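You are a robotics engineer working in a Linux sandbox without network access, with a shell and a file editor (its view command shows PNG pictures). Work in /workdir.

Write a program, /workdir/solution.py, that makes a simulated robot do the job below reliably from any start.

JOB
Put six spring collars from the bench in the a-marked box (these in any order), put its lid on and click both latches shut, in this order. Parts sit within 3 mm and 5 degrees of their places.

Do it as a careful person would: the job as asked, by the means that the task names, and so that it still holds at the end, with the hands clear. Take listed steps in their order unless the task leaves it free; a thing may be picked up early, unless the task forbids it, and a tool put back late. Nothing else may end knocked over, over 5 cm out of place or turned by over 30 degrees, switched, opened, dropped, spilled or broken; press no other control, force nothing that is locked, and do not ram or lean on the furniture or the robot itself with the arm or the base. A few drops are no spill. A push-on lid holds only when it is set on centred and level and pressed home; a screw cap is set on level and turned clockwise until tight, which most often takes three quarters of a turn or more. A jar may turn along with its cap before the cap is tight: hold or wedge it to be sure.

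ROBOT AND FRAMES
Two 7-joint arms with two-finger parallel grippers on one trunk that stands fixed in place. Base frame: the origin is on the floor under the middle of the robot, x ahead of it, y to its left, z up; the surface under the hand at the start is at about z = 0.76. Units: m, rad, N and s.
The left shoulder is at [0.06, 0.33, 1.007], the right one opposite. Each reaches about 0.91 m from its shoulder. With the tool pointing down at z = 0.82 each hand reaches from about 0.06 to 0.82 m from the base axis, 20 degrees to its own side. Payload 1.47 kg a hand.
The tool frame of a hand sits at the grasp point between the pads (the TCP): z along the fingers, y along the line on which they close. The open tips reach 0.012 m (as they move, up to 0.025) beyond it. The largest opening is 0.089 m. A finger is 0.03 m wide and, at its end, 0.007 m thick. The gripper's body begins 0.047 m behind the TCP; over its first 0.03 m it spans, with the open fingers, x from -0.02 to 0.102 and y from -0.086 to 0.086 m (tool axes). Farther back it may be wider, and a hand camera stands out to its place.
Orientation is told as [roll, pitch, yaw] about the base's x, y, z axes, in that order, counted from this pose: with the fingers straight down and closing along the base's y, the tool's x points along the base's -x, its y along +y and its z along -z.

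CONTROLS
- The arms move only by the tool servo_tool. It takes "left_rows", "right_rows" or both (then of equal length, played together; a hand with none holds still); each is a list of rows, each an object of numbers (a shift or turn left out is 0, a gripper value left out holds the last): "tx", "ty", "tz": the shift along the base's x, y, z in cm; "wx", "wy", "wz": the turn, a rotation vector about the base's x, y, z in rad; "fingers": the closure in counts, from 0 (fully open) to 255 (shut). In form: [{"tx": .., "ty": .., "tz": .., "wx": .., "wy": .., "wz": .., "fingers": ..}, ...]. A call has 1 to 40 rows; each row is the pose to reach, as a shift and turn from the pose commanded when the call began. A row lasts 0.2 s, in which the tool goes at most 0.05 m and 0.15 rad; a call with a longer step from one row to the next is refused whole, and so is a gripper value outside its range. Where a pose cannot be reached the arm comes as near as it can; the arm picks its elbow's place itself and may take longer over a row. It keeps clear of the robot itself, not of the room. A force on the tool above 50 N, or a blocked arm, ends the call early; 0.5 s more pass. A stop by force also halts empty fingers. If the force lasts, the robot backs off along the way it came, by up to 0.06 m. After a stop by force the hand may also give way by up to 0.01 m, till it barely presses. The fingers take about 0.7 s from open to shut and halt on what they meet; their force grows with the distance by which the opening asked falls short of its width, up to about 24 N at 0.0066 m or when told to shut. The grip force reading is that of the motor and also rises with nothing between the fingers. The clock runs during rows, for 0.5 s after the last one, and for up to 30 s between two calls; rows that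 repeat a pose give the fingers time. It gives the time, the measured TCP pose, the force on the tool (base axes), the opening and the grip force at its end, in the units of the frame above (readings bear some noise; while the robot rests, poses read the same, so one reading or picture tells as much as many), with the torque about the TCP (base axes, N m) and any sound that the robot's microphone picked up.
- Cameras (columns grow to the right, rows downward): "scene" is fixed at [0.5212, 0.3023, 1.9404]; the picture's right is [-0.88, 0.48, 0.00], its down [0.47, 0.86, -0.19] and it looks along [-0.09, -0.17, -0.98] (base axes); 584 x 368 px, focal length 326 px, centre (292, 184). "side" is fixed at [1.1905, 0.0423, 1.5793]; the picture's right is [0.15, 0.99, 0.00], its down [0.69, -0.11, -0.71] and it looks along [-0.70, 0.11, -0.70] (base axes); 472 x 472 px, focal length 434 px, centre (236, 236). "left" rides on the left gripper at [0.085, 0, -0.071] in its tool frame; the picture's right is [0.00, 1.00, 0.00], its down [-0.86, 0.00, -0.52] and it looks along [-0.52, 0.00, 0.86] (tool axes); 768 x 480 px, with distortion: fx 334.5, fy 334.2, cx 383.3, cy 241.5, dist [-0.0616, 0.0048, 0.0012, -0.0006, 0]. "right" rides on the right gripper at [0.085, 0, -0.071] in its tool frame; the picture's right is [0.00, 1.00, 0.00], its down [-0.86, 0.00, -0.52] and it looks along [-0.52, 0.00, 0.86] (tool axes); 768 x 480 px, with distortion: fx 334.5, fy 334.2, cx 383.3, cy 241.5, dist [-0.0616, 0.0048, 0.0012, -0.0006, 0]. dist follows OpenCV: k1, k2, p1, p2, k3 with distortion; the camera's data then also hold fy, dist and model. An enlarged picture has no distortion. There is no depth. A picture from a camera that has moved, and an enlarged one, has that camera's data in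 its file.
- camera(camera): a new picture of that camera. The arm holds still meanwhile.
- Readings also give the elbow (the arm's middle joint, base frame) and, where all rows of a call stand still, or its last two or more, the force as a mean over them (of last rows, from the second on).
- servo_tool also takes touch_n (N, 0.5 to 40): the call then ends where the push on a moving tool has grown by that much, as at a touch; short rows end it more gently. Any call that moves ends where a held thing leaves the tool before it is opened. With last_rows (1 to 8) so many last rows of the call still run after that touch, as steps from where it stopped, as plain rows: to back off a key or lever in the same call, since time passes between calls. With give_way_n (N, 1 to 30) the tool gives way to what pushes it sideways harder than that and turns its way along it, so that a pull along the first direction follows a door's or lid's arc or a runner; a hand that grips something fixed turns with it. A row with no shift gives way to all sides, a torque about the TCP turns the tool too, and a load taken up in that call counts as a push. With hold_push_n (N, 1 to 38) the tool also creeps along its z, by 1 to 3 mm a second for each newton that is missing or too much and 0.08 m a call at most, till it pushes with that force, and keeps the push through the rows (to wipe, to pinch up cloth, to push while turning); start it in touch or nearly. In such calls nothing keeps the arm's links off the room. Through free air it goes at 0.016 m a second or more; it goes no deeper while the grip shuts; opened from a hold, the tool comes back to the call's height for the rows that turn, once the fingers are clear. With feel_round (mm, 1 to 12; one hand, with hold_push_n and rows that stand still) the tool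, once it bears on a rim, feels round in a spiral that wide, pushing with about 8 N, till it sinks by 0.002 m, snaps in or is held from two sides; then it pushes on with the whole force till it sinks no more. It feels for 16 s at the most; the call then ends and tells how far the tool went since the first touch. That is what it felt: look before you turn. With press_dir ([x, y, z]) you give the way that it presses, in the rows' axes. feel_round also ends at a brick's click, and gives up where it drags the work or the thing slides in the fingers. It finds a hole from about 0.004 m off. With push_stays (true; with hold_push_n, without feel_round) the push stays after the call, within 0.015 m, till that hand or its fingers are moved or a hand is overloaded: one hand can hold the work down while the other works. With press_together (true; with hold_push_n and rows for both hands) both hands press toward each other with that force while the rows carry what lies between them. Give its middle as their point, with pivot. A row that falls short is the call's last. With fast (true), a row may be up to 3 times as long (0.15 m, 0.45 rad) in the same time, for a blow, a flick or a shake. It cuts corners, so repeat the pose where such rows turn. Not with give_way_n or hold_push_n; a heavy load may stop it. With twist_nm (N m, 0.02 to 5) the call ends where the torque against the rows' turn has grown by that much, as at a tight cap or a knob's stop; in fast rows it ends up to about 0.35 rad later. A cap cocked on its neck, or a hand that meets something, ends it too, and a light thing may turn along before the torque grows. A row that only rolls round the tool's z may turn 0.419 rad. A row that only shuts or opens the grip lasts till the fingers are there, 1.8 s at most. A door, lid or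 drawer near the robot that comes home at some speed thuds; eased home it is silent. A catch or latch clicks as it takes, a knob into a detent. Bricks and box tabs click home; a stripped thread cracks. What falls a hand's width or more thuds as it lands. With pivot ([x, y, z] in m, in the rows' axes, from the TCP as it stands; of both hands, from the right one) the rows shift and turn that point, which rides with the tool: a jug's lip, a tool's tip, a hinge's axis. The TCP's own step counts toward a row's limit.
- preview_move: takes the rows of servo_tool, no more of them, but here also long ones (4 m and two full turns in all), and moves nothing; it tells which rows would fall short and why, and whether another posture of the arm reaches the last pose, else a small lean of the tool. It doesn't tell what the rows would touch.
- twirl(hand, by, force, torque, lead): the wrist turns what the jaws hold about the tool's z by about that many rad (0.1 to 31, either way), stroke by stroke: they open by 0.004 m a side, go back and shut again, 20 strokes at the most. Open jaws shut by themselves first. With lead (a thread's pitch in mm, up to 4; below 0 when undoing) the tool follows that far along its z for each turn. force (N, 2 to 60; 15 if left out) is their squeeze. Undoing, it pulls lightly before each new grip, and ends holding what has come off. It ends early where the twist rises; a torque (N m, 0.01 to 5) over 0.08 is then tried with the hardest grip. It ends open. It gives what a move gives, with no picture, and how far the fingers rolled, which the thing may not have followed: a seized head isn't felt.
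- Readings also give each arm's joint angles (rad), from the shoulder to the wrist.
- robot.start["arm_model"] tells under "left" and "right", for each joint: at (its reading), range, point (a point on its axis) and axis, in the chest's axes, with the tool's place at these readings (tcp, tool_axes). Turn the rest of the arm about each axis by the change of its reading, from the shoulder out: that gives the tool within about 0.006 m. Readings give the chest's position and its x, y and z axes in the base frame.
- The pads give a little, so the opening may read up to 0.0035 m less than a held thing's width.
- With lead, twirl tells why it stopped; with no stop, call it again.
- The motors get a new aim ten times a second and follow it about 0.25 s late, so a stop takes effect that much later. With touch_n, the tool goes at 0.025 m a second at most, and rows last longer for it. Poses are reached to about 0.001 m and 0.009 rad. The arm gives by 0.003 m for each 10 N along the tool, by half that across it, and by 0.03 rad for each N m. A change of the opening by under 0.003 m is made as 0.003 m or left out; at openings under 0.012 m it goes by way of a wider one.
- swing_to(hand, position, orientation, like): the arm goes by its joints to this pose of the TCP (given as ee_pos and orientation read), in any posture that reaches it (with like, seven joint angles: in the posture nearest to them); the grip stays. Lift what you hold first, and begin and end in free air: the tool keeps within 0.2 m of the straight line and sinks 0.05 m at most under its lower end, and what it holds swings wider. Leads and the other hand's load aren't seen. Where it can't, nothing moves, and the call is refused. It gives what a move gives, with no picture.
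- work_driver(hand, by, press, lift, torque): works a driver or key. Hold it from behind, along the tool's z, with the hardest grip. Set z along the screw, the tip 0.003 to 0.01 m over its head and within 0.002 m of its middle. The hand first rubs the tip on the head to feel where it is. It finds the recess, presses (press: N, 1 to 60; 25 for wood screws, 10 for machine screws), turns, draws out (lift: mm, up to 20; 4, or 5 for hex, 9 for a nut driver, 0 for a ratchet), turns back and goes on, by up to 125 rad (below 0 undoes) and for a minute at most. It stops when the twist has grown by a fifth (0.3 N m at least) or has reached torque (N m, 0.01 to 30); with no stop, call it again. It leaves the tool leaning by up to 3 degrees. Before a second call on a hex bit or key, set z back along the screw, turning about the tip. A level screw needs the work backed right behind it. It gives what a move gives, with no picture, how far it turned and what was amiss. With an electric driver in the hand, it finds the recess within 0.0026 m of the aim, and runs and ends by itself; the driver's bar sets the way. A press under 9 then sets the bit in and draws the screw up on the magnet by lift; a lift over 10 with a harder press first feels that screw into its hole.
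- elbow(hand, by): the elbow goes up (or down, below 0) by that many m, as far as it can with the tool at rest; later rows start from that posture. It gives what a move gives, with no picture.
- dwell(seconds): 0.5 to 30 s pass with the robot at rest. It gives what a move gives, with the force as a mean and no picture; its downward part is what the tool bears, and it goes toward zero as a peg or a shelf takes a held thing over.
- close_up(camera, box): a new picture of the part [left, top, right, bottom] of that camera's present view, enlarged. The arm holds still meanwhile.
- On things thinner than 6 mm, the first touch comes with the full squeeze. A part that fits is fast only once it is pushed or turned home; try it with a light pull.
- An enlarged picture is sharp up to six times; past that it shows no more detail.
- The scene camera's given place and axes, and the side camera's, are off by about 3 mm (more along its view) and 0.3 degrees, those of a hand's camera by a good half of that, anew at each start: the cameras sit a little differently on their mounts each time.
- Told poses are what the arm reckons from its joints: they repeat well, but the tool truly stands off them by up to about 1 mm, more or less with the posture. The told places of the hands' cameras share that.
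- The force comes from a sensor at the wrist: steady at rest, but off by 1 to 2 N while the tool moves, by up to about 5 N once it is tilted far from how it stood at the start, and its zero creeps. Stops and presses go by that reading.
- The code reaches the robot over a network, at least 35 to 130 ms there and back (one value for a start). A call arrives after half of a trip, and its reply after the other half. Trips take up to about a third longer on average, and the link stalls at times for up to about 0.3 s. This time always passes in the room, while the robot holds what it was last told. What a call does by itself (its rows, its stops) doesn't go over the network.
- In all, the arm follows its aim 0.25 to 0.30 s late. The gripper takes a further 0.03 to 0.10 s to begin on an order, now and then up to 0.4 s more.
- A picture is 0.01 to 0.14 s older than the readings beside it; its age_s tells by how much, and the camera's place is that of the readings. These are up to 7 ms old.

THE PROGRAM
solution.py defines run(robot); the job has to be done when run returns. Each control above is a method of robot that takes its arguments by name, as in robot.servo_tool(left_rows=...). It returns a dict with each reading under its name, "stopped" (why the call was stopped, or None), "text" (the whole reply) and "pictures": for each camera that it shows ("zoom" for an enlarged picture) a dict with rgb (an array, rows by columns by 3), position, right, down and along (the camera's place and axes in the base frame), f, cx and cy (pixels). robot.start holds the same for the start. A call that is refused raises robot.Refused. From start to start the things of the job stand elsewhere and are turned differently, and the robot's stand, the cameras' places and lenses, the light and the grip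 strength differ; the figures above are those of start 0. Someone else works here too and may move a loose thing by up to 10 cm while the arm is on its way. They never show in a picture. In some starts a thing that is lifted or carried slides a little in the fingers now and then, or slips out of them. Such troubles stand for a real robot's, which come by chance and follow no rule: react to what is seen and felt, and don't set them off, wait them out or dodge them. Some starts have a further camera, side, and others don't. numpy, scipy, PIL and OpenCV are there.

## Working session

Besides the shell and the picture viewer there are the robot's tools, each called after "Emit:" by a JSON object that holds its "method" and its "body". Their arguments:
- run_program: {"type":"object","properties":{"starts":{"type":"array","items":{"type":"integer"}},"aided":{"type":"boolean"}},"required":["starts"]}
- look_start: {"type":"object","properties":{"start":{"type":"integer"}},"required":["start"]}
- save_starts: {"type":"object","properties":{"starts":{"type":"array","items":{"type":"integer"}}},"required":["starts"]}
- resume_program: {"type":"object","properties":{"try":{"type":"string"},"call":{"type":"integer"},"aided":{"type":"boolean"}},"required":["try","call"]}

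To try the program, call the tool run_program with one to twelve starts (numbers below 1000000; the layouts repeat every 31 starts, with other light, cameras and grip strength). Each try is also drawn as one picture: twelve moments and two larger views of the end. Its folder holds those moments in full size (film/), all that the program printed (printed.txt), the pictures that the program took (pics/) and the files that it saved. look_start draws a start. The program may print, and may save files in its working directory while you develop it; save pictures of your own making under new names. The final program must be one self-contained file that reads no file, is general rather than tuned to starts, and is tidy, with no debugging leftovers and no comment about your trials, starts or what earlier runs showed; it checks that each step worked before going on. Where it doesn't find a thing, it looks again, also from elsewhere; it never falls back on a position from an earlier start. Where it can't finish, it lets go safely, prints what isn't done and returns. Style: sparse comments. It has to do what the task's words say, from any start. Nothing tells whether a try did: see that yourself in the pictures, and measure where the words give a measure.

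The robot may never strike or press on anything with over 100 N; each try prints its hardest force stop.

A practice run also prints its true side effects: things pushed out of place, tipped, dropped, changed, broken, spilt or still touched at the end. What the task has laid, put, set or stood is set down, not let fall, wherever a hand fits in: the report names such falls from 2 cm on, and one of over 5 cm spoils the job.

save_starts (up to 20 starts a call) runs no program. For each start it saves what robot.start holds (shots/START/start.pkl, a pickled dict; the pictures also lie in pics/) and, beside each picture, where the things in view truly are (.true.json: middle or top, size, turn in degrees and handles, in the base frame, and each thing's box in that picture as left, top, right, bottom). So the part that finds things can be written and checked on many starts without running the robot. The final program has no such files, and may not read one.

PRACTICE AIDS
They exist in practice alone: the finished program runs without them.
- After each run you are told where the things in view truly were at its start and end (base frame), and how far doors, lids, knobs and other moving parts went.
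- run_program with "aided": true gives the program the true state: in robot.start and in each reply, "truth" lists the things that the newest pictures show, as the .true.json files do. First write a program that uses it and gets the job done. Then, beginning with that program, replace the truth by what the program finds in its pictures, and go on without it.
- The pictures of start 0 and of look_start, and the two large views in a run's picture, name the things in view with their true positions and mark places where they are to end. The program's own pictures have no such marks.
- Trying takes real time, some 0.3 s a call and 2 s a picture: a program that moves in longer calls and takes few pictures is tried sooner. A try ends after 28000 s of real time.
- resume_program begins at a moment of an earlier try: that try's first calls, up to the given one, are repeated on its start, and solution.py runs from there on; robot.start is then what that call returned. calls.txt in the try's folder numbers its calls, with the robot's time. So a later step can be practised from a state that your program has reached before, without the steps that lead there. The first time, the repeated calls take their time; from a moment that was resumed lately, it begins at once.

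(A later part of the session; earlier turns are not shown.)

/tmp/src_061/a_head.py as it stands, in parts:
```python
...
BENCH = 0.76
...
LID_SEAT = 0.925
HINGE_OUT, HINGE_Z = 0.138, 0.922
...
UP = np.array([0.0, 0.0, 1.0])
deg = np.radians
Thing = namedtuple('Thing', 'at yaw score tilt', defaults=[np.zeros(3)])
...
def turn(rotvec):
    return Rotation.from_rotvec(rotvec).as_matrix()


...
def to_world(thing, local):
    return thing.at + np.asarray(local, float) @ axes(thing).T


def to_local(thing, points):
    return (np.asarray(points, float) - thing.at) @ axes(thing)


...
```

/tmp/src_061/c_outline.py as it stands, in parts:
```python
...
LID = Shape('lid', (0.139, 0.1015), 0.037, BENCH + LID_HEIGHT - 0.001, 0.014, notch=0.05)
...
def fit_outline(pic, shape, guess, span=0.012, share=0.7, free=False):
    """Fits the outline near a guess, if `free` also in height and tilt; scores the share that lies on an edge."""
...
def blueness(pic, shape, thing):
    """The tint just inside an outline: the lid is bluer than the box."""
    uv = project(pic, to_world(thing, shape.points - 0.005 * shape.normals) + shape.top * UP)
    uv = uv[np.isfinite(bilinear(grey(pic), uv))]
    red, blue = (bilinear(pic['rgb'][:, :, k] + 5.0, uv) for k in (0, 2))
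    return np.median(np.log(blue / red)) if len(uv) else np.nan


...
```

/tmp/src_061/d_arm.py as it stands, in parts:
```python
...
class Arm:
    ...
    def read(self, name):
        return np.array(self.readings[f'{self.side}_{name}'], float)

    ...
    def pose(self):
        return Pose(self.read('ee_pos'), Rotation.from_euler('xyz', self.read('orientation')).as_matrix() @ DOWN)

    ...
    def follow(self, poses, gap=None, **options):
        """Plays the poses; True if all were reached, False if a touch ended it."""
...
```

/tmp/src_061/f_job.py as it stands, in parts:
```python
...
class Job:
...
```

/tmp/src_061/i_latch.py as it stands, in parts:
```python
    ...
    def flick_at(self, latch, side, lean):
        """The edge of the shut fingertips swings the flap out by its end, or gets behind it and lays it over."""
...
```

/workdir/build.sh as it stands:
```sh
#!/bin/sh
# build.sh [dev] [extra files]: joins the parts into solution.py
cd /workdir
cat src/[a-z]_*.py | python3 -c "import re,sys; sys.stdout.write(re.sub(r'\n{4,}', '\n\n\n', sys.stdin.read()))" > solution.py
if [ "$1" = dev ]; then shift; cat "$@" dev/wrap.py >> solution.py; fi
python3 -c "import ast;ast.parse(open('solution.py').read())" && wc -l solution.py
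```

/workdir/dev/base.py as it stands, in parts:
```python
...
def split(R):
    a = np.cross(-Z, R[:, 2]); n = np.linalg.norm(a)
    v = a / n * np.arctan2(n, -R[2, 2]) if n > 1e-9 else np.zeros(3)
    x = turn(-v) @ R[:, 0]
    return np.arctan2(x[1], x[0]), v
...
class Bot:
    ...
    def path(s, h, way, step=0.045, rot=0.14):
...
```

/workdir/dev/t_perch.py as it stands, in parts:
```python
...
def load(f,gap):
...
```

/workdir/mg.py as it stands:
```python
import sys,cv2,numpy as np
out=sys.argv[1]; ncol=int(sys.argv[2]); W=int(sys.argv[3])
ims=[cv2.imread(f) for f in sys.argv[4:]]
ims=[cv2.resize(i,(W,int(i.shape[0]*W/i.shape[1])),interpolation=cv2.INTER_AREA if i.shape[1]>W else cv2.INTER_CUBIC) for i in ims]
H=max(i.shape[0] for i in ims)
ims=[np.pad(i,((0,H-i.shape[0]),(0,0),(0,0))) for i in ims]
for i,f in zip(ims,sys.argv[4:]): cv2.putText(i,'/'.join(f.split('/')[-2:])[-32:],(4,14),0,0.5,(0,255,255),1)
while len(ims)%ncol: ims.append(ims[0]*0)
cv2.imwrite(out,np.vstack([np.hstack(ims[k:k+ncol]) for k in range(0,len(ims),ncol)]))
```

```bash
cd /workdir; for s in 204 209 215; do echo == $s; ls runs/062_start$s/pics | grep png | sed 's/.png//' | tr '\n' ' ' | cut -c1-1700; echo; done; cat > dev/t_seq.py <<'EOF'
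import sys; sys.path.insert(0,'dev')
from t_perch import *
import glob
from multiprocessing import Pool
d,x,y,yaw,lo,hi=sys.argv[1],*map(float,sys.argv[2:])
seated=Thing(np.array([x,y,LID_SEAT-BENCH]),deg(yaw),1)
def one(f):
    pic=load(f,0.03)
    a=fit_outline(pic,LID,seated,free=True); b=fit_outline(pic,LID,seated)
    return '%s cam %s look %.2f | free %.2f %s tilt %.1f | fixed %.2f %s | blue %.2f'%(f.split('/')[-1],pic['position'].round(3),pic['along'][2],a.score,((a.at-seated.at)*1000).round(1),np.degrees(np.linalg.norm(a.tilt)),b.score,((b.at-seated.at)*1000).round(1)[:2],blueness(pic,LID,a))
fs=[f[:-4] for f in sorted(glob.glob(d+'/pics/*.png')) if f.endswith(('left.png','right.png')) and lo<=int(f.split('/')[-1].split('_')[0])<=hi]
with Pool(6) as p: print('\n'.join(p.map(one,fs)))
EOF
```

```text
== 204
000_left 000_right 000_scene 000_side 006_left 011_left 017_left 022_left 033_left 039_left 042_left 053_left 059_left 063_left 073_left 078_left 082_left 095_right 101_right 111_right 117_right 130_left 135_left 139_left 149_left 155_left 158_left 165_scene 166_side 169_left 173_left 177_left 181_left 197_left 201_left 204_left 212_left 216_left 220_left 221_scene 222_side 225_left 229_left 232_left 237_left 258_left 262_left 266_left 269_left 276_left 280_left 283_left 290_left 294_left 298_left 309_left 313_left 317_left 324_left 328_left 333_right 337_right 340_right 344_right 347_right 360_right 363_right 364_scene 365_side 368_right 371_right 374_right 377_right 380_right 383_right 386_right 390_right 393_right 396_right 400_right 413_right 416_right 419_right 420_scene 421_side 424_right 427_right 430_right 433_right 436_right 439_right 442_right 446_right 449_right 452_right 456_right 469_right 472_right 473_scene 474_side 477_right 480_right 483_right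 486_right 489_right 492_right 495_right 499_right 502_right 505_right 508_right 522_right 525_right 526_scene 527_side 530_right 533_right 536_right 539_right 542_right 545_right 

== 209
000_left 000_right 000_scene 000_side 006_left 011_left 017_left 020_left 030_left 036_left 040_left 056_right 062_right 065_right 075_right 079_right 085_right 089_right 099_right 104_right 115_right 120_right 134_left 139_left 143_left 152_left 158_left 161_left 168_scene 169_side 172_left 176_left 180_left 184_left 206_left 209_left 214_left 219_left 226_left 230_left 233_left 237_left 260_left 263_left 267_left 272_left 278_left 282_left 287_left 293_left 297_left 301_left 311_left 316_left 319_left 325_left 329_left 334_left 340_left 344_left 347_left 

== 215
000_left 000_right 000_scene 000_side 006_left 012_left 018_left 022_left 033_left 039_left 042_left 059_right 065_right 069_right 079_right 084_right 088_right 098_right 103_right 108_right 119_right 124_right 128_right 135_scene 136_side 143_left 147_left 150_left 155_left 176_left 179_left 184_left 188_left 196_left 200_left 205_left 212_left 217_left 220_left 224_left 247_scene 248_side 257_left 260_left 266_left 269_left 273_left 296_scene 297_side 306_left 309_left 313_left 317_left 321_left 342_scene 343_side 352_left 355_left 359_left 362_left 367_left 388_scene 389_side 398_left 401_left 405_left 408_left 413_left 435_scene 436_side 445_left 448_left 452_left 455_left 459_left 481_scene 482_side 491_left 494_left 498_left 501_left 505_left 526_scene 527_side 536_left 539_left 543_left 546_left 550_left 572_scene 573_side 582_left 585_left 589_left 592_left 596_left 618_scene 619_side 628_left 631_left 635_left 638_left 642_left 664_scene 665_side 674_left 677_left 681_left 684_left 688_left 710_scene 711_side 720_left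 723_left 727_left 730_left 734_left 755_scene 756_side 765_left 768_left 772_left 775_left 779_left 800_scene 801_side 810_left 813_left 817_left 820_left 824_left 846_scene 847_side 856_left 859_left 863_left 866_left 870_left 892_scene 893_side 
```

View /workdir/runs/062_start204/film.png

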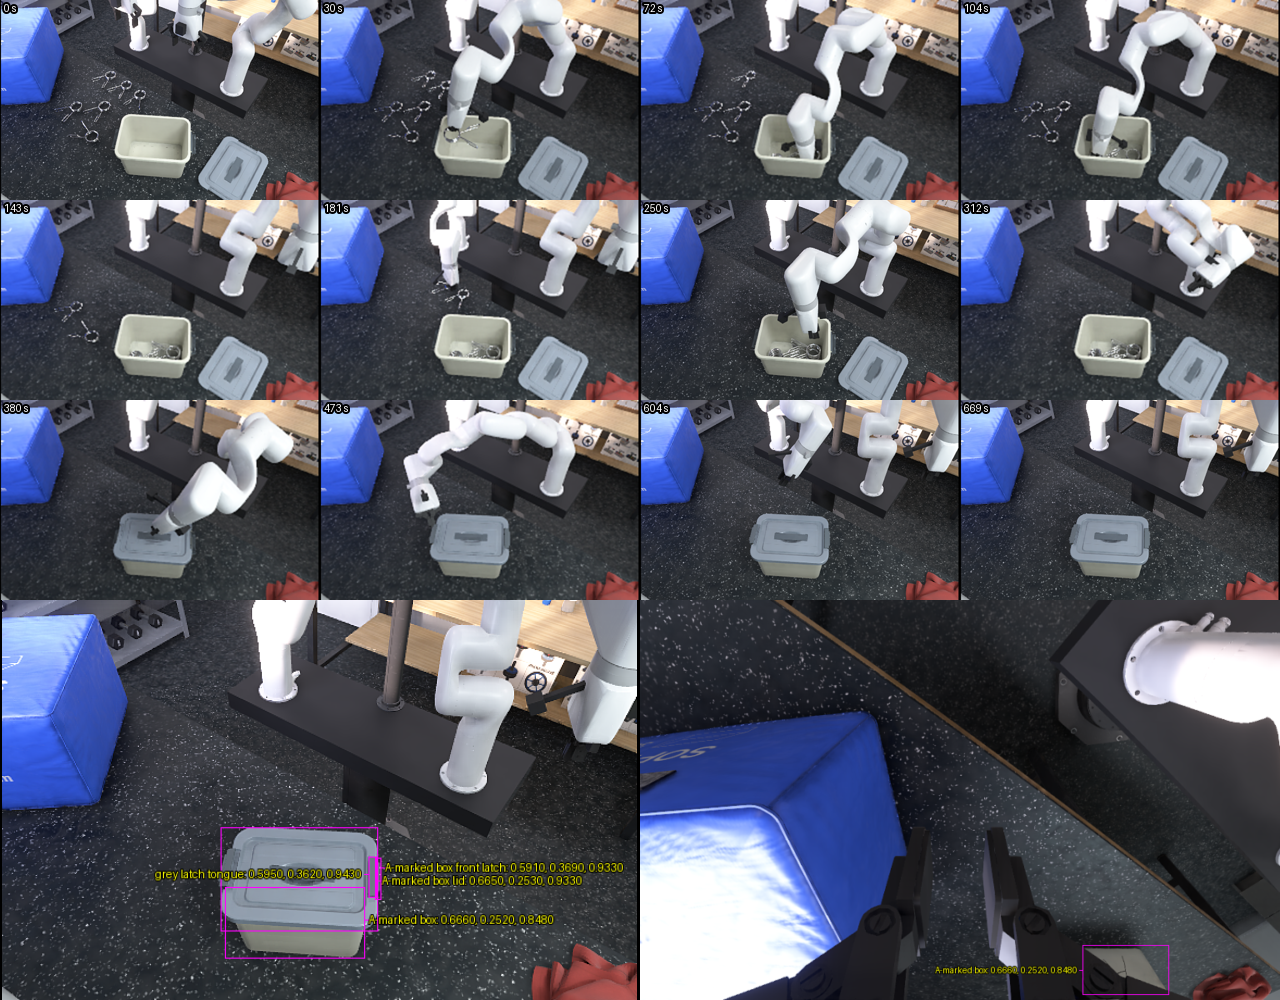

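```bash
cd /workdir; python dev/t_seq.py runs/062_start204 0.663 0.254 -57.5 258 370; python dev/t_seq.py runs/062_start209 0.567 0.118 66 206 290; python dev/t_seq.py runs/062_start215 0.457 0.114 136.5 176 224; cd runs/062_start215/pics; python /workdir/mg.py /tmp/m1.png 4 480 176_left.png 188_left.png 196_left.png 200_left.png 205_left.png 212_left.png 217_left.png 224_left.png
```

```text
258_left cam [0.656 0.262 1.15 ] look -1.00 | free 1.00 [-5.4  7.1  1.7] tilt 0.1 | fixed 1.00 [-5.2  6.9] | blue 0.14
262_left cam [0.657 0.26  1.149] look -1.00 | free 0.95 [-5.9  6.8  1.1] tilt 0.1 | fixed 0.97 [-5.8  6.8] | blue 0.14
266_left cam [0.657 0.261 1.149] look -1.00 | free 0.97 [-6.1  8.5  1.6] tilt 0.2 | fixed 0.97 [-5.9  8.5] | blue 0.14
269_left cam [0.523 0.479 1.086] look -0.88 | free 0.75 [-1.  -0.1  2.8] tilt 0.2 | fixed 0.77 [-0.5 -0.4] | blue 0.14
276_left cam [0.658 0.262 1.149] look -1.00 | free 0.97 [-5.5  6.8  1.4] tilt 0.1 | fixed 0.97 [-5.4  6.7] | blue 0.14
280_left cam [0.657 0.262 1.149] look -1.00 | free 0.97 [-6.   8.3  1.7] tilt 0.1 | fixed 0.97 [-5.8  8.3] | blue 0.14
283_left cam [0.523 0.479 1.085] look -0.88 | free 0.77 [-0.7 -0.5  2.7] tilt 0.1 | fixed 0.77 [-0.4 -0.8] | blue 0.14
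290_left cam [0.658 0.262 1.149] look -1.00 | free 0.97 [-4.8  5.7  1.5] tilt 0.1 | fixed 0.97 [-4.7  5.6] | blue 0.14
294_left cam [0.658 0.263 1.148] look -1.00 | free 0.97 [-5.   7.4  1.7] tilt 0.2 | fixed 0.97 [-4.8  7.3] | blue 0.14
298_left cam [0.662 0.418 1.063] look -0.86 | free 0.52 [-3.5  7.5  0.6] tilt 0.1 | fixed 0.52 [-3.4  7.3] | blue 0.13
309_left cam [0.659 0.262 1.15 ] look -1.00 | free 0.98 [-6.1  9.1  1.6] tilt 0.1 | fixed 0.98 [-6.   9.1] | blue 0.14
313_left cam [0.658 0.261 1.149] look -1.00 | free 0.98 [-5.9  7.4  1.2] tilt 0.1 | fixed 0.98 [-5.8  7.2] | blue 0.14
317_left cam [0.664 0.024 1.085] look -0.88 | free 0.32 [-9.  14.5 -9.5] tilt 6.9 | fixed 0.50 [-6.2  7.7] | blue 0.13
324_left cam [0.657 0.261 1.151] look -1.00 | free 1.00 [3.  0.1 1.7] tilt 0.1 | fixed 1.00 [3.  0.2] | blue 0.14
328_left cam [0.657 0.263 1.149] look -1.00 | free 0.97 [ 2.8 -1.4  1.2] tilt 0.1 | fixed 0.97 [ 2.9 -1.6] | blue 0.14
333_right cam [0.547 0.083 1.15 ] look -1.00 | free 0.36 [14.9 -3.   7.2] tilt 10.4 | fixed 0.53 [11.6 -0.2] | blue 0.11
337_right cam [0.469 0.073 1.27 ] look -1.00 | free 0.96 [9.  0.2 1.7] tilt 2.0 | fixed 0.85 [8.  1.1] | blue 0.11
340_right cam [0.548 0.078 1.156] look -1.00 | free 0.38 [16.2 -4.   6.7] tilt 12.3 | fixed 0.53 [11.6 -0.3] | blue 0.11
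344_right cam [0.374 0.188 1.118] look -0.76 | free 0.00 [0. 0. 0.] tilt 0.0 | fixed 0.00 [0. 0.] | blue 0.10
347_right cam [0.459 0.083 1.117] look -0.77 | free 0.00 [0. 0. 0.] tilt 0.0 | fixed 0.00 [0. 0.] | blue nan
360_right cam [0.292 0.406 1.117] look -0.77 | free 0.85 [17.1  0.1 -3.5] tilt 1.4 | fixed 0.63 [ 1.5 -0.7] | blue 0.10
363_right cam [0.546 0.084 1.151] look -1.00 | free 0.41 [15.  -2.6  6.7] tilt 10.1 | fixed 0.55 [11.6  0.1] | blue 0.11
368_right cam [0.548 0.082 1.151] look -1.00 | free 0.36 [15.6 -3.3  7.6] tilt 11.2 | fixed 0.50 [11.9  0. ] | blue 0.11
206_left cam [0.57  0.122 1.149] look -1.00 | free 1.00 [2.8 4.1 2.8] tilt 0.3 | fixed 1.00 [2.7 3.9] | blue 0.08
209_left cam [0.568 0.122 1.15 ] look -1.00 | free 1.00 [2.6 4.1 2.8] tilt 0.3 | fixed 1.00 [2.5 3.9] | blue 0.08
214_left cam [0.569 0.122 1.149] look -1.00 | free 1.00 [1.1 3.9 3.2] tilt 0.2 | fixed 1.00 [1.  3.9] | blue 0.10
219_left cam [ 0.442 -0.1    1.085] look -0.88 | free 0.62 [-2.3  0.9  1.1] tilt 2.8 | fixed 0.56 [2.3 2.8] | blue 0.09
226_left cam [0.569 0.121 1.15 ] look -1.00 | free 1.00 [ 8.4 -5.6  8.9] tilt 3.7 | fixed 0.77 [ 4.4 -6.5] | blue 0.08
230_left cam [0.57  0.121 1.15 ] look -1.00 | free 0.91 [ 6.6 -5.2  9.1] tilt 3.6 | fixed 0.35 [ 1.7 -8.3] | blue 0.10
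233_left cam [0.575 0.112 1.162] look -1.00 | free 1.00 [ 6.7 -5.4  8.9] tilt 3.7 | fixed 0.77 [ 4.4 -2.7] | blue 0.10
237_left cam [0.576 0.112 1.163] look -1.00 | free 0.99 [ 8.5 -5.5  8.7] tilt 3.7 | fixed 0.77 [ 4.6 -6.5] | blue 0.08
260_left cam [0.57  0.121 1.151] look -1.00 | free 1.00 [ 0.7 -2.3  2.6] tilt 0.3 | fixed 1.00 [ 0.7 -2.5] | blue 0.08
263_left cam [0.568 0.123 1.148] look -1.00 | free 1.00 [ 0.8 -2.4  2.9] tilt 0.3 | fixed 1.00 [ 0.8 -2.6] | blue 0.08
267_left cam [0.57  0.122 1.149] look -1.00 | free 0.99 [-0.4 -2.2  3.2] tilt 0.1 | fixed 1.00 [-0.4 -2.2] | blue 0.11
272_left cam [ 0.438 -0.104  1.086] look -0.88 | free 0.83 [3.9 5.1 2.7] tilt 0.3 | fixed 0.81 [4.3 5.3] | blue 0.08
278_left cam [0.568 0.115 1.15 ] look -1.00 | free 1.00 [ 1.2 -2.6  3. ] tilt 0.3 | fixed 1.00 [ 1.1 -2.8] | blue 0.08
282_left cam [0.568 0.115 1.149] look -1.00 | free 0.99 [-0.7 -2.2  3. ] tilt 0.1 | fixed 1.00 [-0.7 -2.3] | blue 0.10
287_left cam [ 0.439 -0.104  1.086] look -0.88 | free 0.84 [3.8 5.  2.6] tilt 0.3 | fixed 0.83 [4.2 5.1] | blue 0.09
176_left cam [0.458 0.113 1.149] look -1.00 | free 1.00 [-0.9 -1.  -0.1] tilt 0.2 | fixed 1.00 [-1.  -0.8] | blue 0.17
179_left cam [0.458 0.114 1.149] look -1.00 | free 1.00 [-0.8  0.6 -0.6] tilt 0.1 | fixed 1.00 [-0.7  0.6] | blue 0.17
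184_left cam [0.457 0.114 1.15 ] look -1.00 | free 1.00 [ 1.  -1.1 -0.5] tilt 0.2 | fixed 1.00 [ 0.7 -1.2] | blue 0.16
188_left cam [0.387 0.342 1.085] look -0.88 | free 0.95 [-0.   1.4  0.2] tilt 0.2 | fixed 0.95 [0.  2.6] | blue 0.15
196_left cam [0.457 0.115 1.149] look -1.00 | free 0.93 [-0.1  0.1 -0.7] tilt 0.1 | fixed 0.93 [-0.1  0.2] | blue 0.17
200_left cam [0.458 0.113 1.149] look -1.00 | free 0.93 [ 1.3 -1.7 -0.8] tilt 0.2 | fixed 0.95 [ 1.1 -1.8] | blue 0.15
205_left cam [0.387 0.34  1.087] look -0.88 | free 0.95 [0.2 1.1 0.7] tilt 0.2 | fixed 0.95 [0.2 2.4] | blue 0.15
212_left cam [0.458 0.113 1.149] look -1.00 | free 0.95 [-2.3  1.1  4.7] tilt 2.0 | fixed 0.77 [-5.5  3.5] | blue 0.17
217_left cam [0.458 0.114 1.15 ] look -1.00 | free 0.91 [-0.5 -0.7  4.8] tilt 2.3 | fixed 0.76 [-4.4  2.2] | blue 0.15
220_left cam [0.456 0.114 1.159] look -1.00 | free 0.97 [-0.8 -0.5  4.1] tilt 2.1 | fixed 0.74 [-4.4  1.9] | blue 0.15
224_left cam [0.456 0.114 1.159] look -1.00 | free 0.94 [-2.   1.2  4.1] tilt 2.1 | fixed 0.79 [-5.3  3.5] | blue 0.17
```

View /tmp/m1.png

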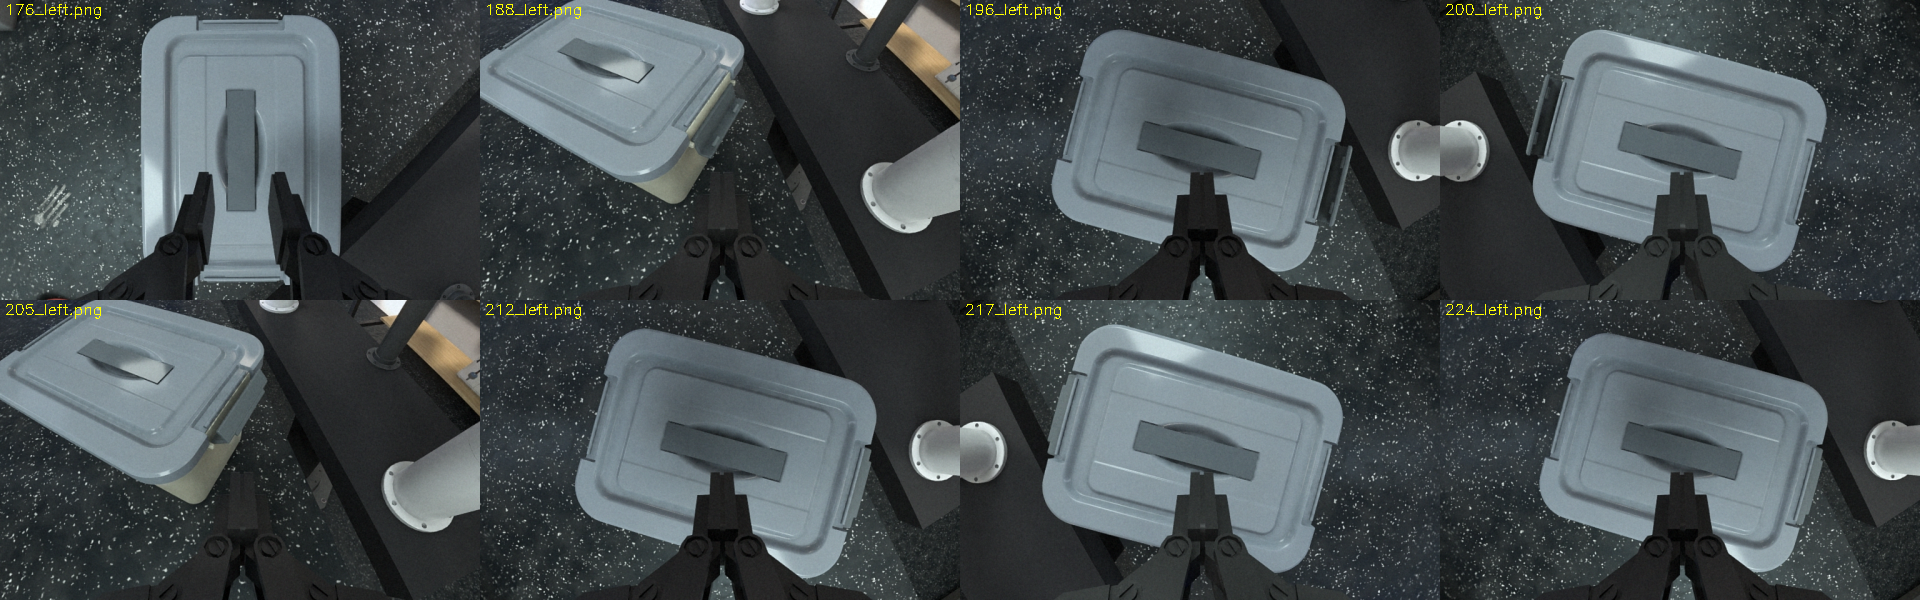

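```bash
cd /workdir; sed -n 146,186p runs/062_start215/calls.txt | tr '\n' ';'; echo; sed -n 172,200p runs/062_start209/calls.txt | tr '\n' ';'; cat > /tmp/probe.py <<'EOF'
def run(robot):
    r = robot.start
    print(r['stopped'], r['left_ee_pos'], r['left_orientation'], r['left_contact_force'], r['text'][-200:] if 'heard' in r['text'] else '')
    robot.camera(camera='left')
    robot.close_up(camera='left', box=[234, 120, 534, 320])
EOF
cp /tmp/probe.py solution.py
```

```text
146 273.0 s servo_tool;147 273.1 s camera;148 273.2 s preview_move;149 276.2 s servo_tool;150 276.3 s camera;151 276.4 s preview_move;152 281.0 s servo_tool;153 282.8 s servo_tool;154 282.9 s camera;155 283.1 s preview_move;156 287.9 s servo_tool;157 289.9 s servo_tool;158 289.9 s camera;159 292.6 s servo_tool;160 295.7 s servo_tool;161 296.7 s servo_tool;162 298.3 s elbow;163 298.4 s preview_move;164 301.4 s servo_tool;165 301.5 s camera;166 301.6 s preview_move;167 306.2 s servo_tool;168 308.8 s servo_tool;169 308.9 s camera;170 309.0 s preview_move;171 314.0 s servo_tool;172 316.0 s servo_tool;173 316.0 s camera;174 318.7 s servo_tool;175 322.0 s servo_tool;176 323.1 s servo_tool;177 324.9 s elbow;178 325.0 s preview_move;179 327.4 s servo_tool;180 327.4 s camera;181 327.6 s preview_move;182 332.2 s servo_tool;183 334.0 s servo_tool;184 334.1 s camera;185 334.2 s preview_move;186 335.2 s servo_tool;
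172 299.6 s servo_tool;173 300.8 s servo_tool;174 301.6 s servo_tool;175 301.7 s preview_move;176 303.7 s servo_tool;177 303.7 s camera;178 303.9 s preview_move;179 304.9 s servo_tool;180 304.9 s camera;181 305.1 s preview_move;182 309.7 s servo_tool;183 311.4 s servo_tool;184 311.5 s camera;185 313.1 s elbow;186 313.2 s preview_move;187 318.1 s servo_tool;188 319.9 s servo_tool;189 320.0 s camera;190 322.6 s servo_tool;191 325.8 s servo_tool;192 326.7 s servo_tool;193 326.8 s preview_move;194 329.0 s servo_tool;195 329.1 s camera;196 329.2 s preview_move;197 333.8 s servo_tool;198 335.6 s servo_tool;199 335.7 s camera;200 335.8 s preview_move;
```

Emit:
{"method": "resume_program", "body": {"try": "062_start215", "call": 175, "aided": true}}

```text
start 215: the program ran to its end; ended at 322 s after 2 calls; force stops 0; side effects: box latch is still touched; picture: runs/063_start215/film.png
truly, at the start (base frame, m): spring collar middle [0.36, -0.16, 0.771], turned 0.0 degrees; A-marked box top [0.456, 0.114, 0.763], turned 137.0 degrees; spring collar middle [0.667, -0.205, 0.771], turned -83.0 degrees; spring collar middle [0.36, -0.254, 0.771], turned -12.0 degrees; spring collar middle [0.521, -0.233, 0.771], turned -5.0 degrees; spring collar middle [0.373, -0.376, 0.771], turned 15.0 degrees; spring collar middle [0.644, -0.38, 0.771], turned 12.0 degrees; A-marked box middle [0.456, 0.114, 0.848], turned 137.0 degrees; A-marked box lid middle [0.437, 0.416, 0.768], turned 1.0 degrees; A-marked box rear latch middle [0.353, 0.21, 0.911], turned to 165.0 degrees (shut 0.0, open 165.0); grey latch tongue middle [0.346, 0.216, 0.904], turned to 0.0 degrees (shut 0.0, open 20.0); A-marked box front latch middle [0.559, 0.018, 0.911], turned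 to 165.0 degrees (shut 0.0, open 165.0); grey latch tongue middle [0.566, 0.012, 0.904], turned to 0.0 degrees (shut 0.0, open 20.0); collar grip middle [0.34, -0.174, 0.775], turned to -0.0 degrees (shut 0.0, open 40.0); collar grip middle [0.338, -0.263, 0.775], turned to -0.0 degrees (shut 0.0, open 40.0); collar grip middle [0.5, -0.246, 0.775], turned to -0.0 degrees (shut 0.0, open 40.0)
truly, at the end (base frame, m): spring collar middle [0.489, 0.092, 0.775], turned 138.0 degrees; A-marked box top [0.454, 0.115, 0.765], turned 136.0 degrees; spring collar middle [0.423, 0.134, 0.777], turned -42.0 degrees; spring collar middle [0.492, 0.097, 0.796], turned 135.0 degrees; spring collar middle [0.425, 0.129, 0.797], turned -43.0 degrees; spring collar middle [0.5, 0.091, 0.816], turned 136.0 degrees; spring collar middle [0.422, 0.131, 0.818], turned -43.0 degrees; A-marked box middle [0.455, 0.114, 0.85], turned 136.0 degrees; A-marked box lid middle [0.458, 0.112, 0.94], turned -44.0 degrees; A-marked box rear latch middle [0.355, 0.211, 0.937], turned to 10.1 degrees (shut 0.0, open 165.0); grey latch tongue middle [0.359, 0.207, 0.947], turned to -0.4 degrees (shut 0.0, open 20.0); grey strap end middle [0.429, 0.14, 0.945], turned to 0.0 degrees (shut 0.0, open 33.0); A-marked box lid handle middle [0.458, 0.111, 0.943], slid to -0.0 (shut 0.0, open 0.022); collar grip middle [0.398, 0.134, 0.822], turned to -0.0 degrees (shut 0.0, open 40.0); collar grip middle [0.402, 0.132, 0.801], turned to -0.0 degrees (shut 0.0, open 40.0); collar grip middle [0.399, 0.136, 0.781], turned to -0.0 degrees (shut 0.0, open 40.0)
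truly, parts that move: A-marked box rear latch turns from 0 (shut) to 165 (open) degrees: 165 at the start, 10.1 to 165 on the way, 10.1 at the end; grey latch tongue turns from 0 (shut) to 20 (open) degrees: 0 at the start, 0 to 0 on the way, 0 at the end; A-marked box front latch turns from 0 (shut) to 165 (open) degrees: 165 at the start, 165 to 165 on the way, 165 at the end; grey latch tongue turns from 0 (shut) to 20 (open) degrees: 0 at the start, 0 to 0 on the way, 0 at the end; collar grip turns from 0 (shut) to 40 (open) degrees: -0 at the start, -0 to -0 on the way, -0 at the end; collar grip turns from 0 (shut) to 40 (open) degrees: -0 at the start, -0 to -0 on the way, -0 at the end; collar grip turns from 0 (shut) to 40 (open) degrees: -0 at the start, -0 to -0 on the way, -0 at the end; collar grip turns from 0 (shut) to 40 (open) degrees: -0 at the start, -0 to -0 on the way, -0 at the end
None [0.3781, 0.2635, 0.936] [0.005, 1.047, 1.291] [-1.3, 3.7, -2.3]
```

```bash
cd /workdir; python - <<'EOF'
import sys; sys.path.insert(0,'dev')
from t_perch import *
s=Thing(np.array([0.457,0.114,LID_SEAT-BENCH]),deg(136.5),1)
fs=[fit_outline(load(f'runs/062_start215/pics/{n}_left',0),LID,s,free=True) for n in (196,200)]
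print(np.mean([f.at for f in fs],0).tolist(),np.degrees(np.mean([f.yaw for f in fs])))
EOF
cat > dev/r_swing.py <<'EOF'


def run(robot):
    st = robot.start
    st['arm_model'] = {'left': {'point': [[0.06, 0.33, 0]]}, 'right': {'point': [[0.06, -0.33, 0]]}}
    arm = Arm(robot, dict(st), 'left')
    tr = lambda r: {t['name']: t for t in r['truth']}
    frame = Thing(np.array(AT), deg(YAW), 1)
    latch = frame._replace(at=to_world(frame, [HINGE_OUT, 0, HINGE_Z]))
    f = Job.flick_at(None, latch, deg(SIDE), deg(60))
    print('under err', (arm.pose.p - f.way_in[-1].p).round(4))
    stroke, last = f.strokes[STROKE], 0
    for cut in CUTS:
        arm.follow(stroke[last:cut], touch_n=10); last = cut
        T = tr(robot.camera(camera='scene')); T.update(tr(robot.camera(camera='left')))
        edge = arm.pose.p + arm.pose.R @ [0.015, 0.007 * np.sign(SIDE), 0.0242]
        loc = lambda p: (1000 * (to_local(frame, np.array(p)))).round(0)
        print(cut, (1000 * to_local(latch, edge)).round(1), 'F', (turn(-UP * frame.yaw) @ arm.read('contact_force')).round(1), [(*loc(T[n]['centre']).tolist(), T[n].get('now', T[n].get('tilt'))) for n in ('A-marked box', 'A-marked box lid', 'A-marked box rear latch') if n in T])
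EOF
python mg.py /tmp/m1.png 2 640 runs/063_start215/pics/*.png; ls runs/063_start215/pics
```

```text
[0.4575511160607254, 0.11320555019939316, 0.16445156418010606] 136.93570816008946
209_left.json
209_left.png
210_zoom.json
210_zoom.png
```

View /tmp/m1.png

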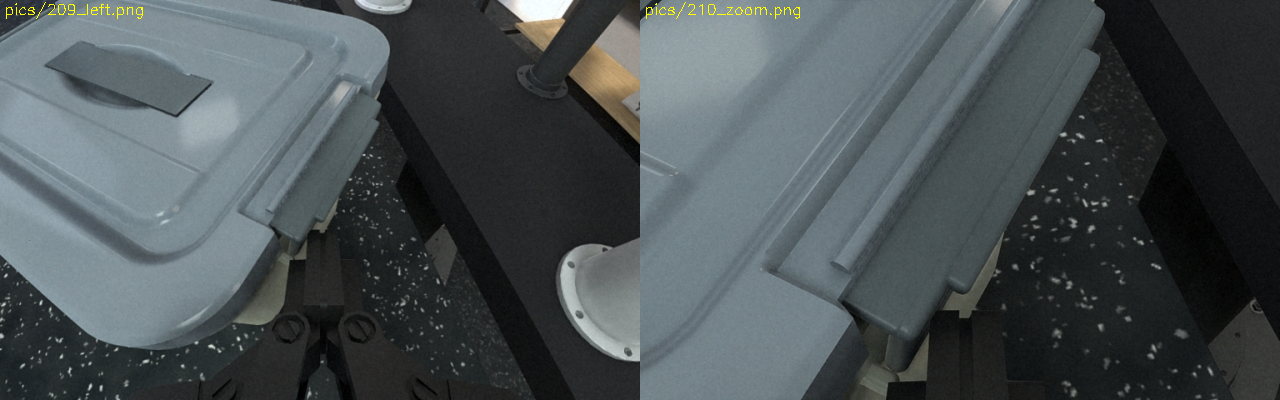

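```bash
cd /workdir; ./build.sh; cat dev/r_swing.py >> solution.py; echo "AT, YAW, SIDE, STROKE, CUTS = [0.45755, 0.11321, 0], 136.936, -63, 1, [4, 5, 6, 7, 8, 9, 10, 11]" >> solution.py
```

```text
1515 solution.py
```

Emit:
{"method": "resume_program", "body": {"try": "062_start215", "call": 174, "aided": true}}

```text
start 215: the program ran to its end; ended at 328 s after 24 calls; force stops 0; side effects: box latch is still touched; picture: runs/064_start215/film.png
truly, at the start (base frame, m): spring collar middle [0.36, -0.16, 0.771], turned 0.0 degrees; A-marked box top [0.456, 0.114, 0.763], turned 137.0 degrees; spring collar middle [0.667, -0.205, 0.771], turned -83.0 degrees; spring collar middle [0.36, -0.254, 0.771], turned -12.0 degrees; spring collar middle [0.521, -0.233, 0.771], turned -5.0 degrees; spring collar middle [0.373, -0.376, 0.771], turned 15.0 degrees; spring collar middle [0.644, -0.38, 0.771], turned 12.0 degrees; A-marked box middle [0.456, 0.114, 0.848], turned 137.0 degrees; A-marked box lid middle [0.437, 0.416, 0.768], turned 1.0 degrees; A-marked box rear latch middle [0.353, 0.21, 0.911], turned to 165.0 degrees (shut 0.0, open 165.0); grey latch tongue middle [0.346, 0.216, 0.904], turned to 0.0 degrees (shut 0.0, open 20.0); A-marked box front latch middle [0.559, 0.018, 0.911], turned to 165.0 degrees (shut 0.0, open 165.0); grey latch tongue middle [0.566, 0.012, 0.904], turned to 0.0 degrees (shut 0.0, open 20.0); collar grip middle [0.34, -0.174, 0.775], turned to -0.0 degrees (shut 0.0, open 40.0); collar grip middle [0.338, -0.263, 0.775], turned to -0.0 degrees (shut 0.0, open 40.0); collar grip middle [0.5, -0.246, 0.775], turned to -0.0 degrees (shut 0.0, open 40.0)
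truly, at the end (base frame, m): spring collar middle [0.491, 0.092, 0.775], turned 137.0 degrees; A-marked box top [0.457, 0.114, 0.764], turned 137.0 degrees; spring collar middle [0.421, 0.136, 0.775], turned -42.0 degrees; spring collar middle [0.493, 0.095, 0.796], turned 137.0 degrees; spring collar middle [0.422, 0.133, 0.796], turned -43.0 degrees; spring collar middle [0.499, 0.093, 0.816], turned 138.0 degrees; spring collar middle [0.419, 0.136, 0.816], turned -42.0 degrees; A-marked box middle [0.458, 0.113, 0.849], turned 137.0 degrees; A-marked box lid middle [0.459, 0.112, 0.934], turned -43.0 degrees; A-marked box rear latch middle [0.356, 0.21, 0.934], turned to 12.5 degrees (shut 0.0, open 165.0); grey latch tongue middle [0.359, 0.206, 0.945], turned to 1.7 degrees (shut 0.0, open 20.0); grey strap end middle [0.43, 0.14, 0.938], turned to 0.0 degrees (shut 0.0, open 33.0); A-marked box lid handle middle [0.459, 0.112, 0.938], slid to -0.0 (shut 0.0, open 0.022); collar grip middle [0.395, 0.138, 0.82], turned to -0.0 degrees (shut 0.0, open 40.0); collar grip middle [0.399, 0.136, 0.8], turned to -0.0 degrees (shut 0.0, open 40.0); collar grip middle [0.397, 0.139, 0.779], turned to -0.0 degrees (shut 0.0, open 40.0)
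truly, parts that move: A-marked box rear latch turns from 0 (shut) to 165 (open) degrees: 165 at the start, 12.5 to 165 on the way, 12.5 at the end; grey latch tongue turns from 0 (shut) to 20 (open) degrees: 0 at the start, 0 to 0 on the way, 0 at the end; A-marked box front latch turns from 0 (shut) to 165 (open) degrees: 165 at the start, 165 to 165 on the way, 165 at the end; grey latch tongue turns from 0 (shut) to 20 (open) degrees: 0 at the start, 0 to 0 on the way, 0 at the end; collar grip turns from 0 (shut) to 40 (open) degrees: -0 at the start, -0 to -0 on the way, -0 at the end; collar grip turns from 0 (shut) to 40 (open) degrees: -0 at the start, -0 to -0 on the way, -0 at the end; collar grip turns from 0 (shut) to 40 (open) degrees: -0 at the start, -0 to -0 on the way, -0 at the end; collar grip turns from 0 (shut) to 40 (open) degrees: -0 at the start, -0 to -0 on the way, -0 at the end
under err [ 0.0004  0.0001 -0.0005]
4 [ 14.3 -33.3  -4.6] F [-1.1 -0.2 -1.5] [(2.0, 0.0, 848.0, 0), (0.0, 1.0, 933.0, 0), (148.0, 0.0, 929.0, 49.0)]
5 [ 14.  -32.9  -1.5] F [-1.  -0.5 -1.5] [(2.0, 0.0, 848.0, 0), (0.0, 1.0, 933.0, 0), (148.0, 0.0, 929.0, 49.0)]
6 [ 14.5 -32.8   2.3] F [-1.1 -0.5 -1.4] [(2.0, 0.0, 848.0, 0), (0.0, 1.0, 933.0, 0), (148.0, 0.0, 929.0, 49.0)]
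7 [ 13.1 -33.2   6.1] F [-1.1 -0.5 -1.5] [(2.0, 0.0, 848.0, 0), (0.0, 1.0, 933.0, 0), (148.0, 0.0, 929.0, 48.0)]
8 [ 10.8 -33.4   8.9] F [-0.9 -0.3 -1.8] [(2.0, 0.0, 848.0, 0), (0.0, 1.0, 933.0, 0), (147.0, 1.0, 931.0, 36.2)]
9 [  9.5 -32.6  11.3] F [-0.5 -0.5 -1.7] [(2.0, 0.0, 848.0, 0), (0.0, 1.0, 933.0, 0), (145.0, 1.0, 932.0, 27.0)]
10 [  5.6 -33.1  13.3] F [ 1.3 -0.  -3.7] [(2.0, 0.0, 848.0, 0), (-0.0, -0.0, 933.0, 0), (142.0, 1.0, 933.0, 12.9)]
11 [  2.9 -34.5  15.6] F [ 4.1 -2.2 -1.9] [(-0.0, -0.0, 849.0, 0), (-2.0, -0.0, 934.0, 0), (140.0, -1.0, 934.0, 12.5)]
```

```bash
cd /workdir; sed -i '$ d' solution.py; echo "AT, YAW, SIDE, STROKE, CUTS = [0.4575511160607254, 0.11320555019939316, 0], 136.93570816, -63, 1, [9]" >> solution.py
```

```text
(no output)
```

Emit:
{"method": "resume_program", "body": {"try": "062_start215", "call": 174, "aided": true}}

```text
start 215: the program ran to its end; ended at 322 s after 3 calls; force stops 0; side effects: box latch is still touched; picture: runs/065_start215/film.png
truly, at the start (base frame, m): spring collar middle [0.36, -0.16, 0.771], turned 0.0 degrees; A-marked box top [0.456, 0.114, 0.763], turned 137.0 degrees; spring collar middle [0.667, -0.205, 0.771], turned -83.0 degrees; spring collar middle [0.36, -0.254, 0.771], turned -12.0 degrees; spring collar middle [0.521, -0.233, 0.771], turned -5.0 degrees; spring collar middle [0.373, -0.376, 0.771], turned 15.0 degrees; spring collar middle [0.644, -0.38, 0.771], turned 12.0 degrees; A-marked box middle [0.456, 0.114, 0.848], turned 137.0 degrees; A-marked box lid middle [0.437, 0.416, 0.768], turned 1.0 degrees; A-marked box rear latch middle [0.353, 0.21, 0.911], turned to 165.0 degrees (shut 0.0, open 165.0); grey latch tongue middle [0.346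, 0.216, 0.904], turned to 0.0 degrees (shut 0.0, open 20.0); A-marked box front latch middle [0.559, 0.018, 0.911], turned to 165.0 degrees (shut 0.0, open 165.0); grey latch tongue middle [0.566, 0.012, 0.904], turned to 0.0 degrees (shut 0.0, open 20.0); collar grip middle [0.34, -0.174, 0.775], turned to -0.0 degrees (shut 0.0, open 40.0); collar grip middle [0.338, -0.263, 0.775], turned to -0.0 degrees (shut 0.0, open 40.0); collar grip middle [0.5, -0.246, 0.775], turned to -0.0 degrees (shut 0.0, open 40.0)
truly, at the end (base frame, m): A-marked box middle [0.456, 0.114, 0.848], turned 137.0 degrees; A-marked box lid middle [0.457, 0.113, 0.933], turned -43.0 degrees; A-marked box rear latch middle [0.352, 0.211, 0.932], turned to 23.3 degrees (shut 0.0, open 165.0); grey latch tongue middle [0.354, 0.209, 0.944], turned to -0.0 degrees (shut 0.0, open 20.0); grey strap end middle [0.428, 0.141, 0.937], turned to 0.0 degrees (shut 0.0, open 33.0); A-marked box lid handle middle [0.457, 0.113, 0.937], slid to -0.0 (shut 0.0, open 0.022); grey strap end middle [0.487, 0.086, 0.937], turned to 0.0 degrees (shut 0.0, open 33.0); A-marked box front latch middle [0.559, 0.018, 0.911], turned to 165.0 degrees (shut 0.0, open 165.0); grey latch tongue middle [0.566, 0.011, 0.904], turned to 0.0 degrees (shut 0.0, open 20.0); red gym shorts middle [0.402, 0.666, 0.79], its own corners (two of the hem, then the upper outer ends) [[0.358, 0.554, 0.785], [0.331, 0.668, 0.761], [0.478, 0.702, 0.762], [0.378, 0.532, 0.767]], the middle of its top edge [0.525, 0.632, 0.776], 19% lying open
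truly, parts that move: A-marked box rear latch turns from 0 (shut) to 165 (open) degrees: 165 at the start, 23.3 to 165 on the way, 23.3 at the end; grey latch tongue turns from 0 (shut) to 20 (open) degrees: 0 at the start, 0 to 0 on the way, 0 at the end; A-marked box front latch turns from 0 (shut) to 165 (open) degrees: 165 at the start, 165 to 165 on the way, 165 at the end; grey latch tongue turns from 0 (shut) to 20 (open) degrees: 0 at the start, 0 to 0 on the way, 0 at the end; collar grip turns from 0 (shut) to 40 (open) degrees: -0 at the start, -0 to -0 on the way, -0 at the end; collar grip turns from 0 (shut) to 40 (open) degrees: -0 at the start, -0 to -0 on the way, -0 at the end; collar grip turns from 0 (shut) to 40 (open) degrees: -0 at the start, -0 to -0 on the way, -0 at the end; grey latch tongue turns from 0 (shut) to 20 (open) degrees: -0 at the start, -0 to -0 on the way, -0 at the end
under err [ 0.0004  0.0001 -0.0005]
9 [  9.  -33.3  12.1] F [-0.4 -0.6 -1.8] [(2.0, 0.0, 848.0, 0), (0.0, 1.0, 933.0, 0), (144.0, 1.0, 932.0, 23.3)]
```

```bash
cd /workdir; sed -i '$ s/\[9\]/[11]/' solution.py; tail -1 solution.py
```

```text
AT, YAW, SIDE, STROKE, CUTS = [0.4575511160607254, 0.11320555019939316, 0], 136.93570816, -63, 1, [11]
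```

Emit:
{"method": "resume_program", "body": {"try": "062_start215", "call": 174, "aided": true}}

```text
start 215: the program ran to its end; ended at 322 s after 3 calls; force stops 0; side effects: box latch is still touched; picture: runs/066_start215/film.png
truly, at the start (base frame, m): spring collar middle [0.36, -0.16, 0.771], turned 0.0 degrees; A-marked box top [0.456, 0.114, 0.763], turned 137.0 degrees; spring collar middle [0.667, -0.205, 0.771], turned -83.0 degrees; spring collar middle [0.36, -0.254, 0.771], turned -12.0 degrees; spring collar middle [0.521, -0.233, 0.771], turned -5.0 degrees; spring collar middle [0.373, -0.376, 0.771], turned 15.0 degrees; spring collar middle [0.644, -0.38, 0.771], turned 12.0 degrees; A-marked box middle [0.456, 0.114, 0.848], turned 137.0 degrees; A-marked box lid middle [0.437, 0.416, 0.768], turned 1.0 degrees; A-marked box rear latch middle [0.353, 0.21, 0.911], turned to 165.0 degrees (shut 0.0, open 165.0); grey latch tongue middle [0.346, 0.216, 0.904], turned to 0.0 degrees (shut 0.0, open 20.0); A-marked box front latch middle [0.559, 0.018, 0.911], turned to 165.0 degrees (shut 0.0, open 165.0); grey latch tongue middle [0.566, 0.012, 0.904], turned to 0.0 degrees (shut 0.0, open 20.0); collar grip middle [0.34, -0.174, 0.775], turned to -0.0 degrees (shut 0.0, open 40.0); collar grip middle [0.338, -0.263, 0.775], turned to -0.0 degrees (shut 0.0, open 40.0); collar grip middle [0.5, -0.246, 0.775], turned to -0.0 degrees (shut 0.0, open 40.0)
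truly, at the end (base frame, m): A-marked box middle [0.457, 0.113, 0.849], turned 137.0 degrees; A-marked box lid middle [0.459, 0.112, 0.934], turned -43.0 degrees; A-marked box rear latch middle [0.355, 0.21, 0.934], turned to 12.5 degrees (shut 0.0, open 165.0); grey latch tongue middle [0.358, 0.206, 0.945], turned to 1.7 degrees (shut 0.0, open 20.0); grey strap end middle [0.429, 0.14, 0.938], turned to 0.0 degrees (shut 0.0, open 33.0); A-marked box lid handle middle [0.459, 0.112, 0.937], slid to -0.0 (shut 0.0, open 0.022); grey strap end middle [0.488, 0.085, 0.937], turned to 0.0 degrees (shut 0.0, open 33.0); A-marked box front latch middle [0.56, 0.017, 0.911], turned to 165.0 degrees (shut 0.0, open 165.0); grey latch tongue middle [0.567, 0.01, 0.904], turned to 0.0 degrees (shut 0.0, open 20.0); red gym shorts middle [0.402, 0.666, 0.79], its own corners (two of the hem, then the upper outer ends) [[0.358, 0.554, 0.785], [0.331, 0.668, 0.761], [0.478, 0.702, 0.762], [0.378, 0.532, 0.767]], the middle of its top edge [0.525, 0.632, 0.776], 19% lying open
truly, parts that move: A-marked box rear latch turns from 0 (shut) to 165 (open) degrees: 165 at the start, 12.5 to 165 on the way, 12.5 at the end; grey latch tongue turns from 0 (shut) to 20 (open) degrees: 0 at the start, 0 to 0 on the way, 0 at the end; A-marked box front latch turns from 0 (shut) to 165 (open) degrees: 165 at the start, 165 to 165 on the way, 165 at the end; grey latch tongue turns from 0 (shut) to 20 (open) degrees: 0 at the start, 0 to 0 on the way, 0 at the end; collar grip turns from 0 (shut) to 40 (open) degrees: -0 at the start, -0 to -0 on the way, -0 at the end; collar grip turns from 0 (shut) to 40 (open) degrees: -0 at the start, -0 to -0 on the way, -0 at the end; collar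 grip turns from 0 (shut) to 40 (open) degrees: -0 at the start, -0 to -0 on the way, -0 at the end; grey latch tongue turns from 0 (shut) to 20 (open) degrees: -0 at the start, -0 to -0 on the way, -0 at the end
under err [ 0.0004  0.0001 -0.0005]
11 [  3.9 -34.   14.6] F [ 4.3 -1.9 -1.9] [(0.0, 1.0, 849.0, 0), (-2.0, -0.0, 934.0, 0), (141.0, -1.0, 934.0, 12.5)]
```

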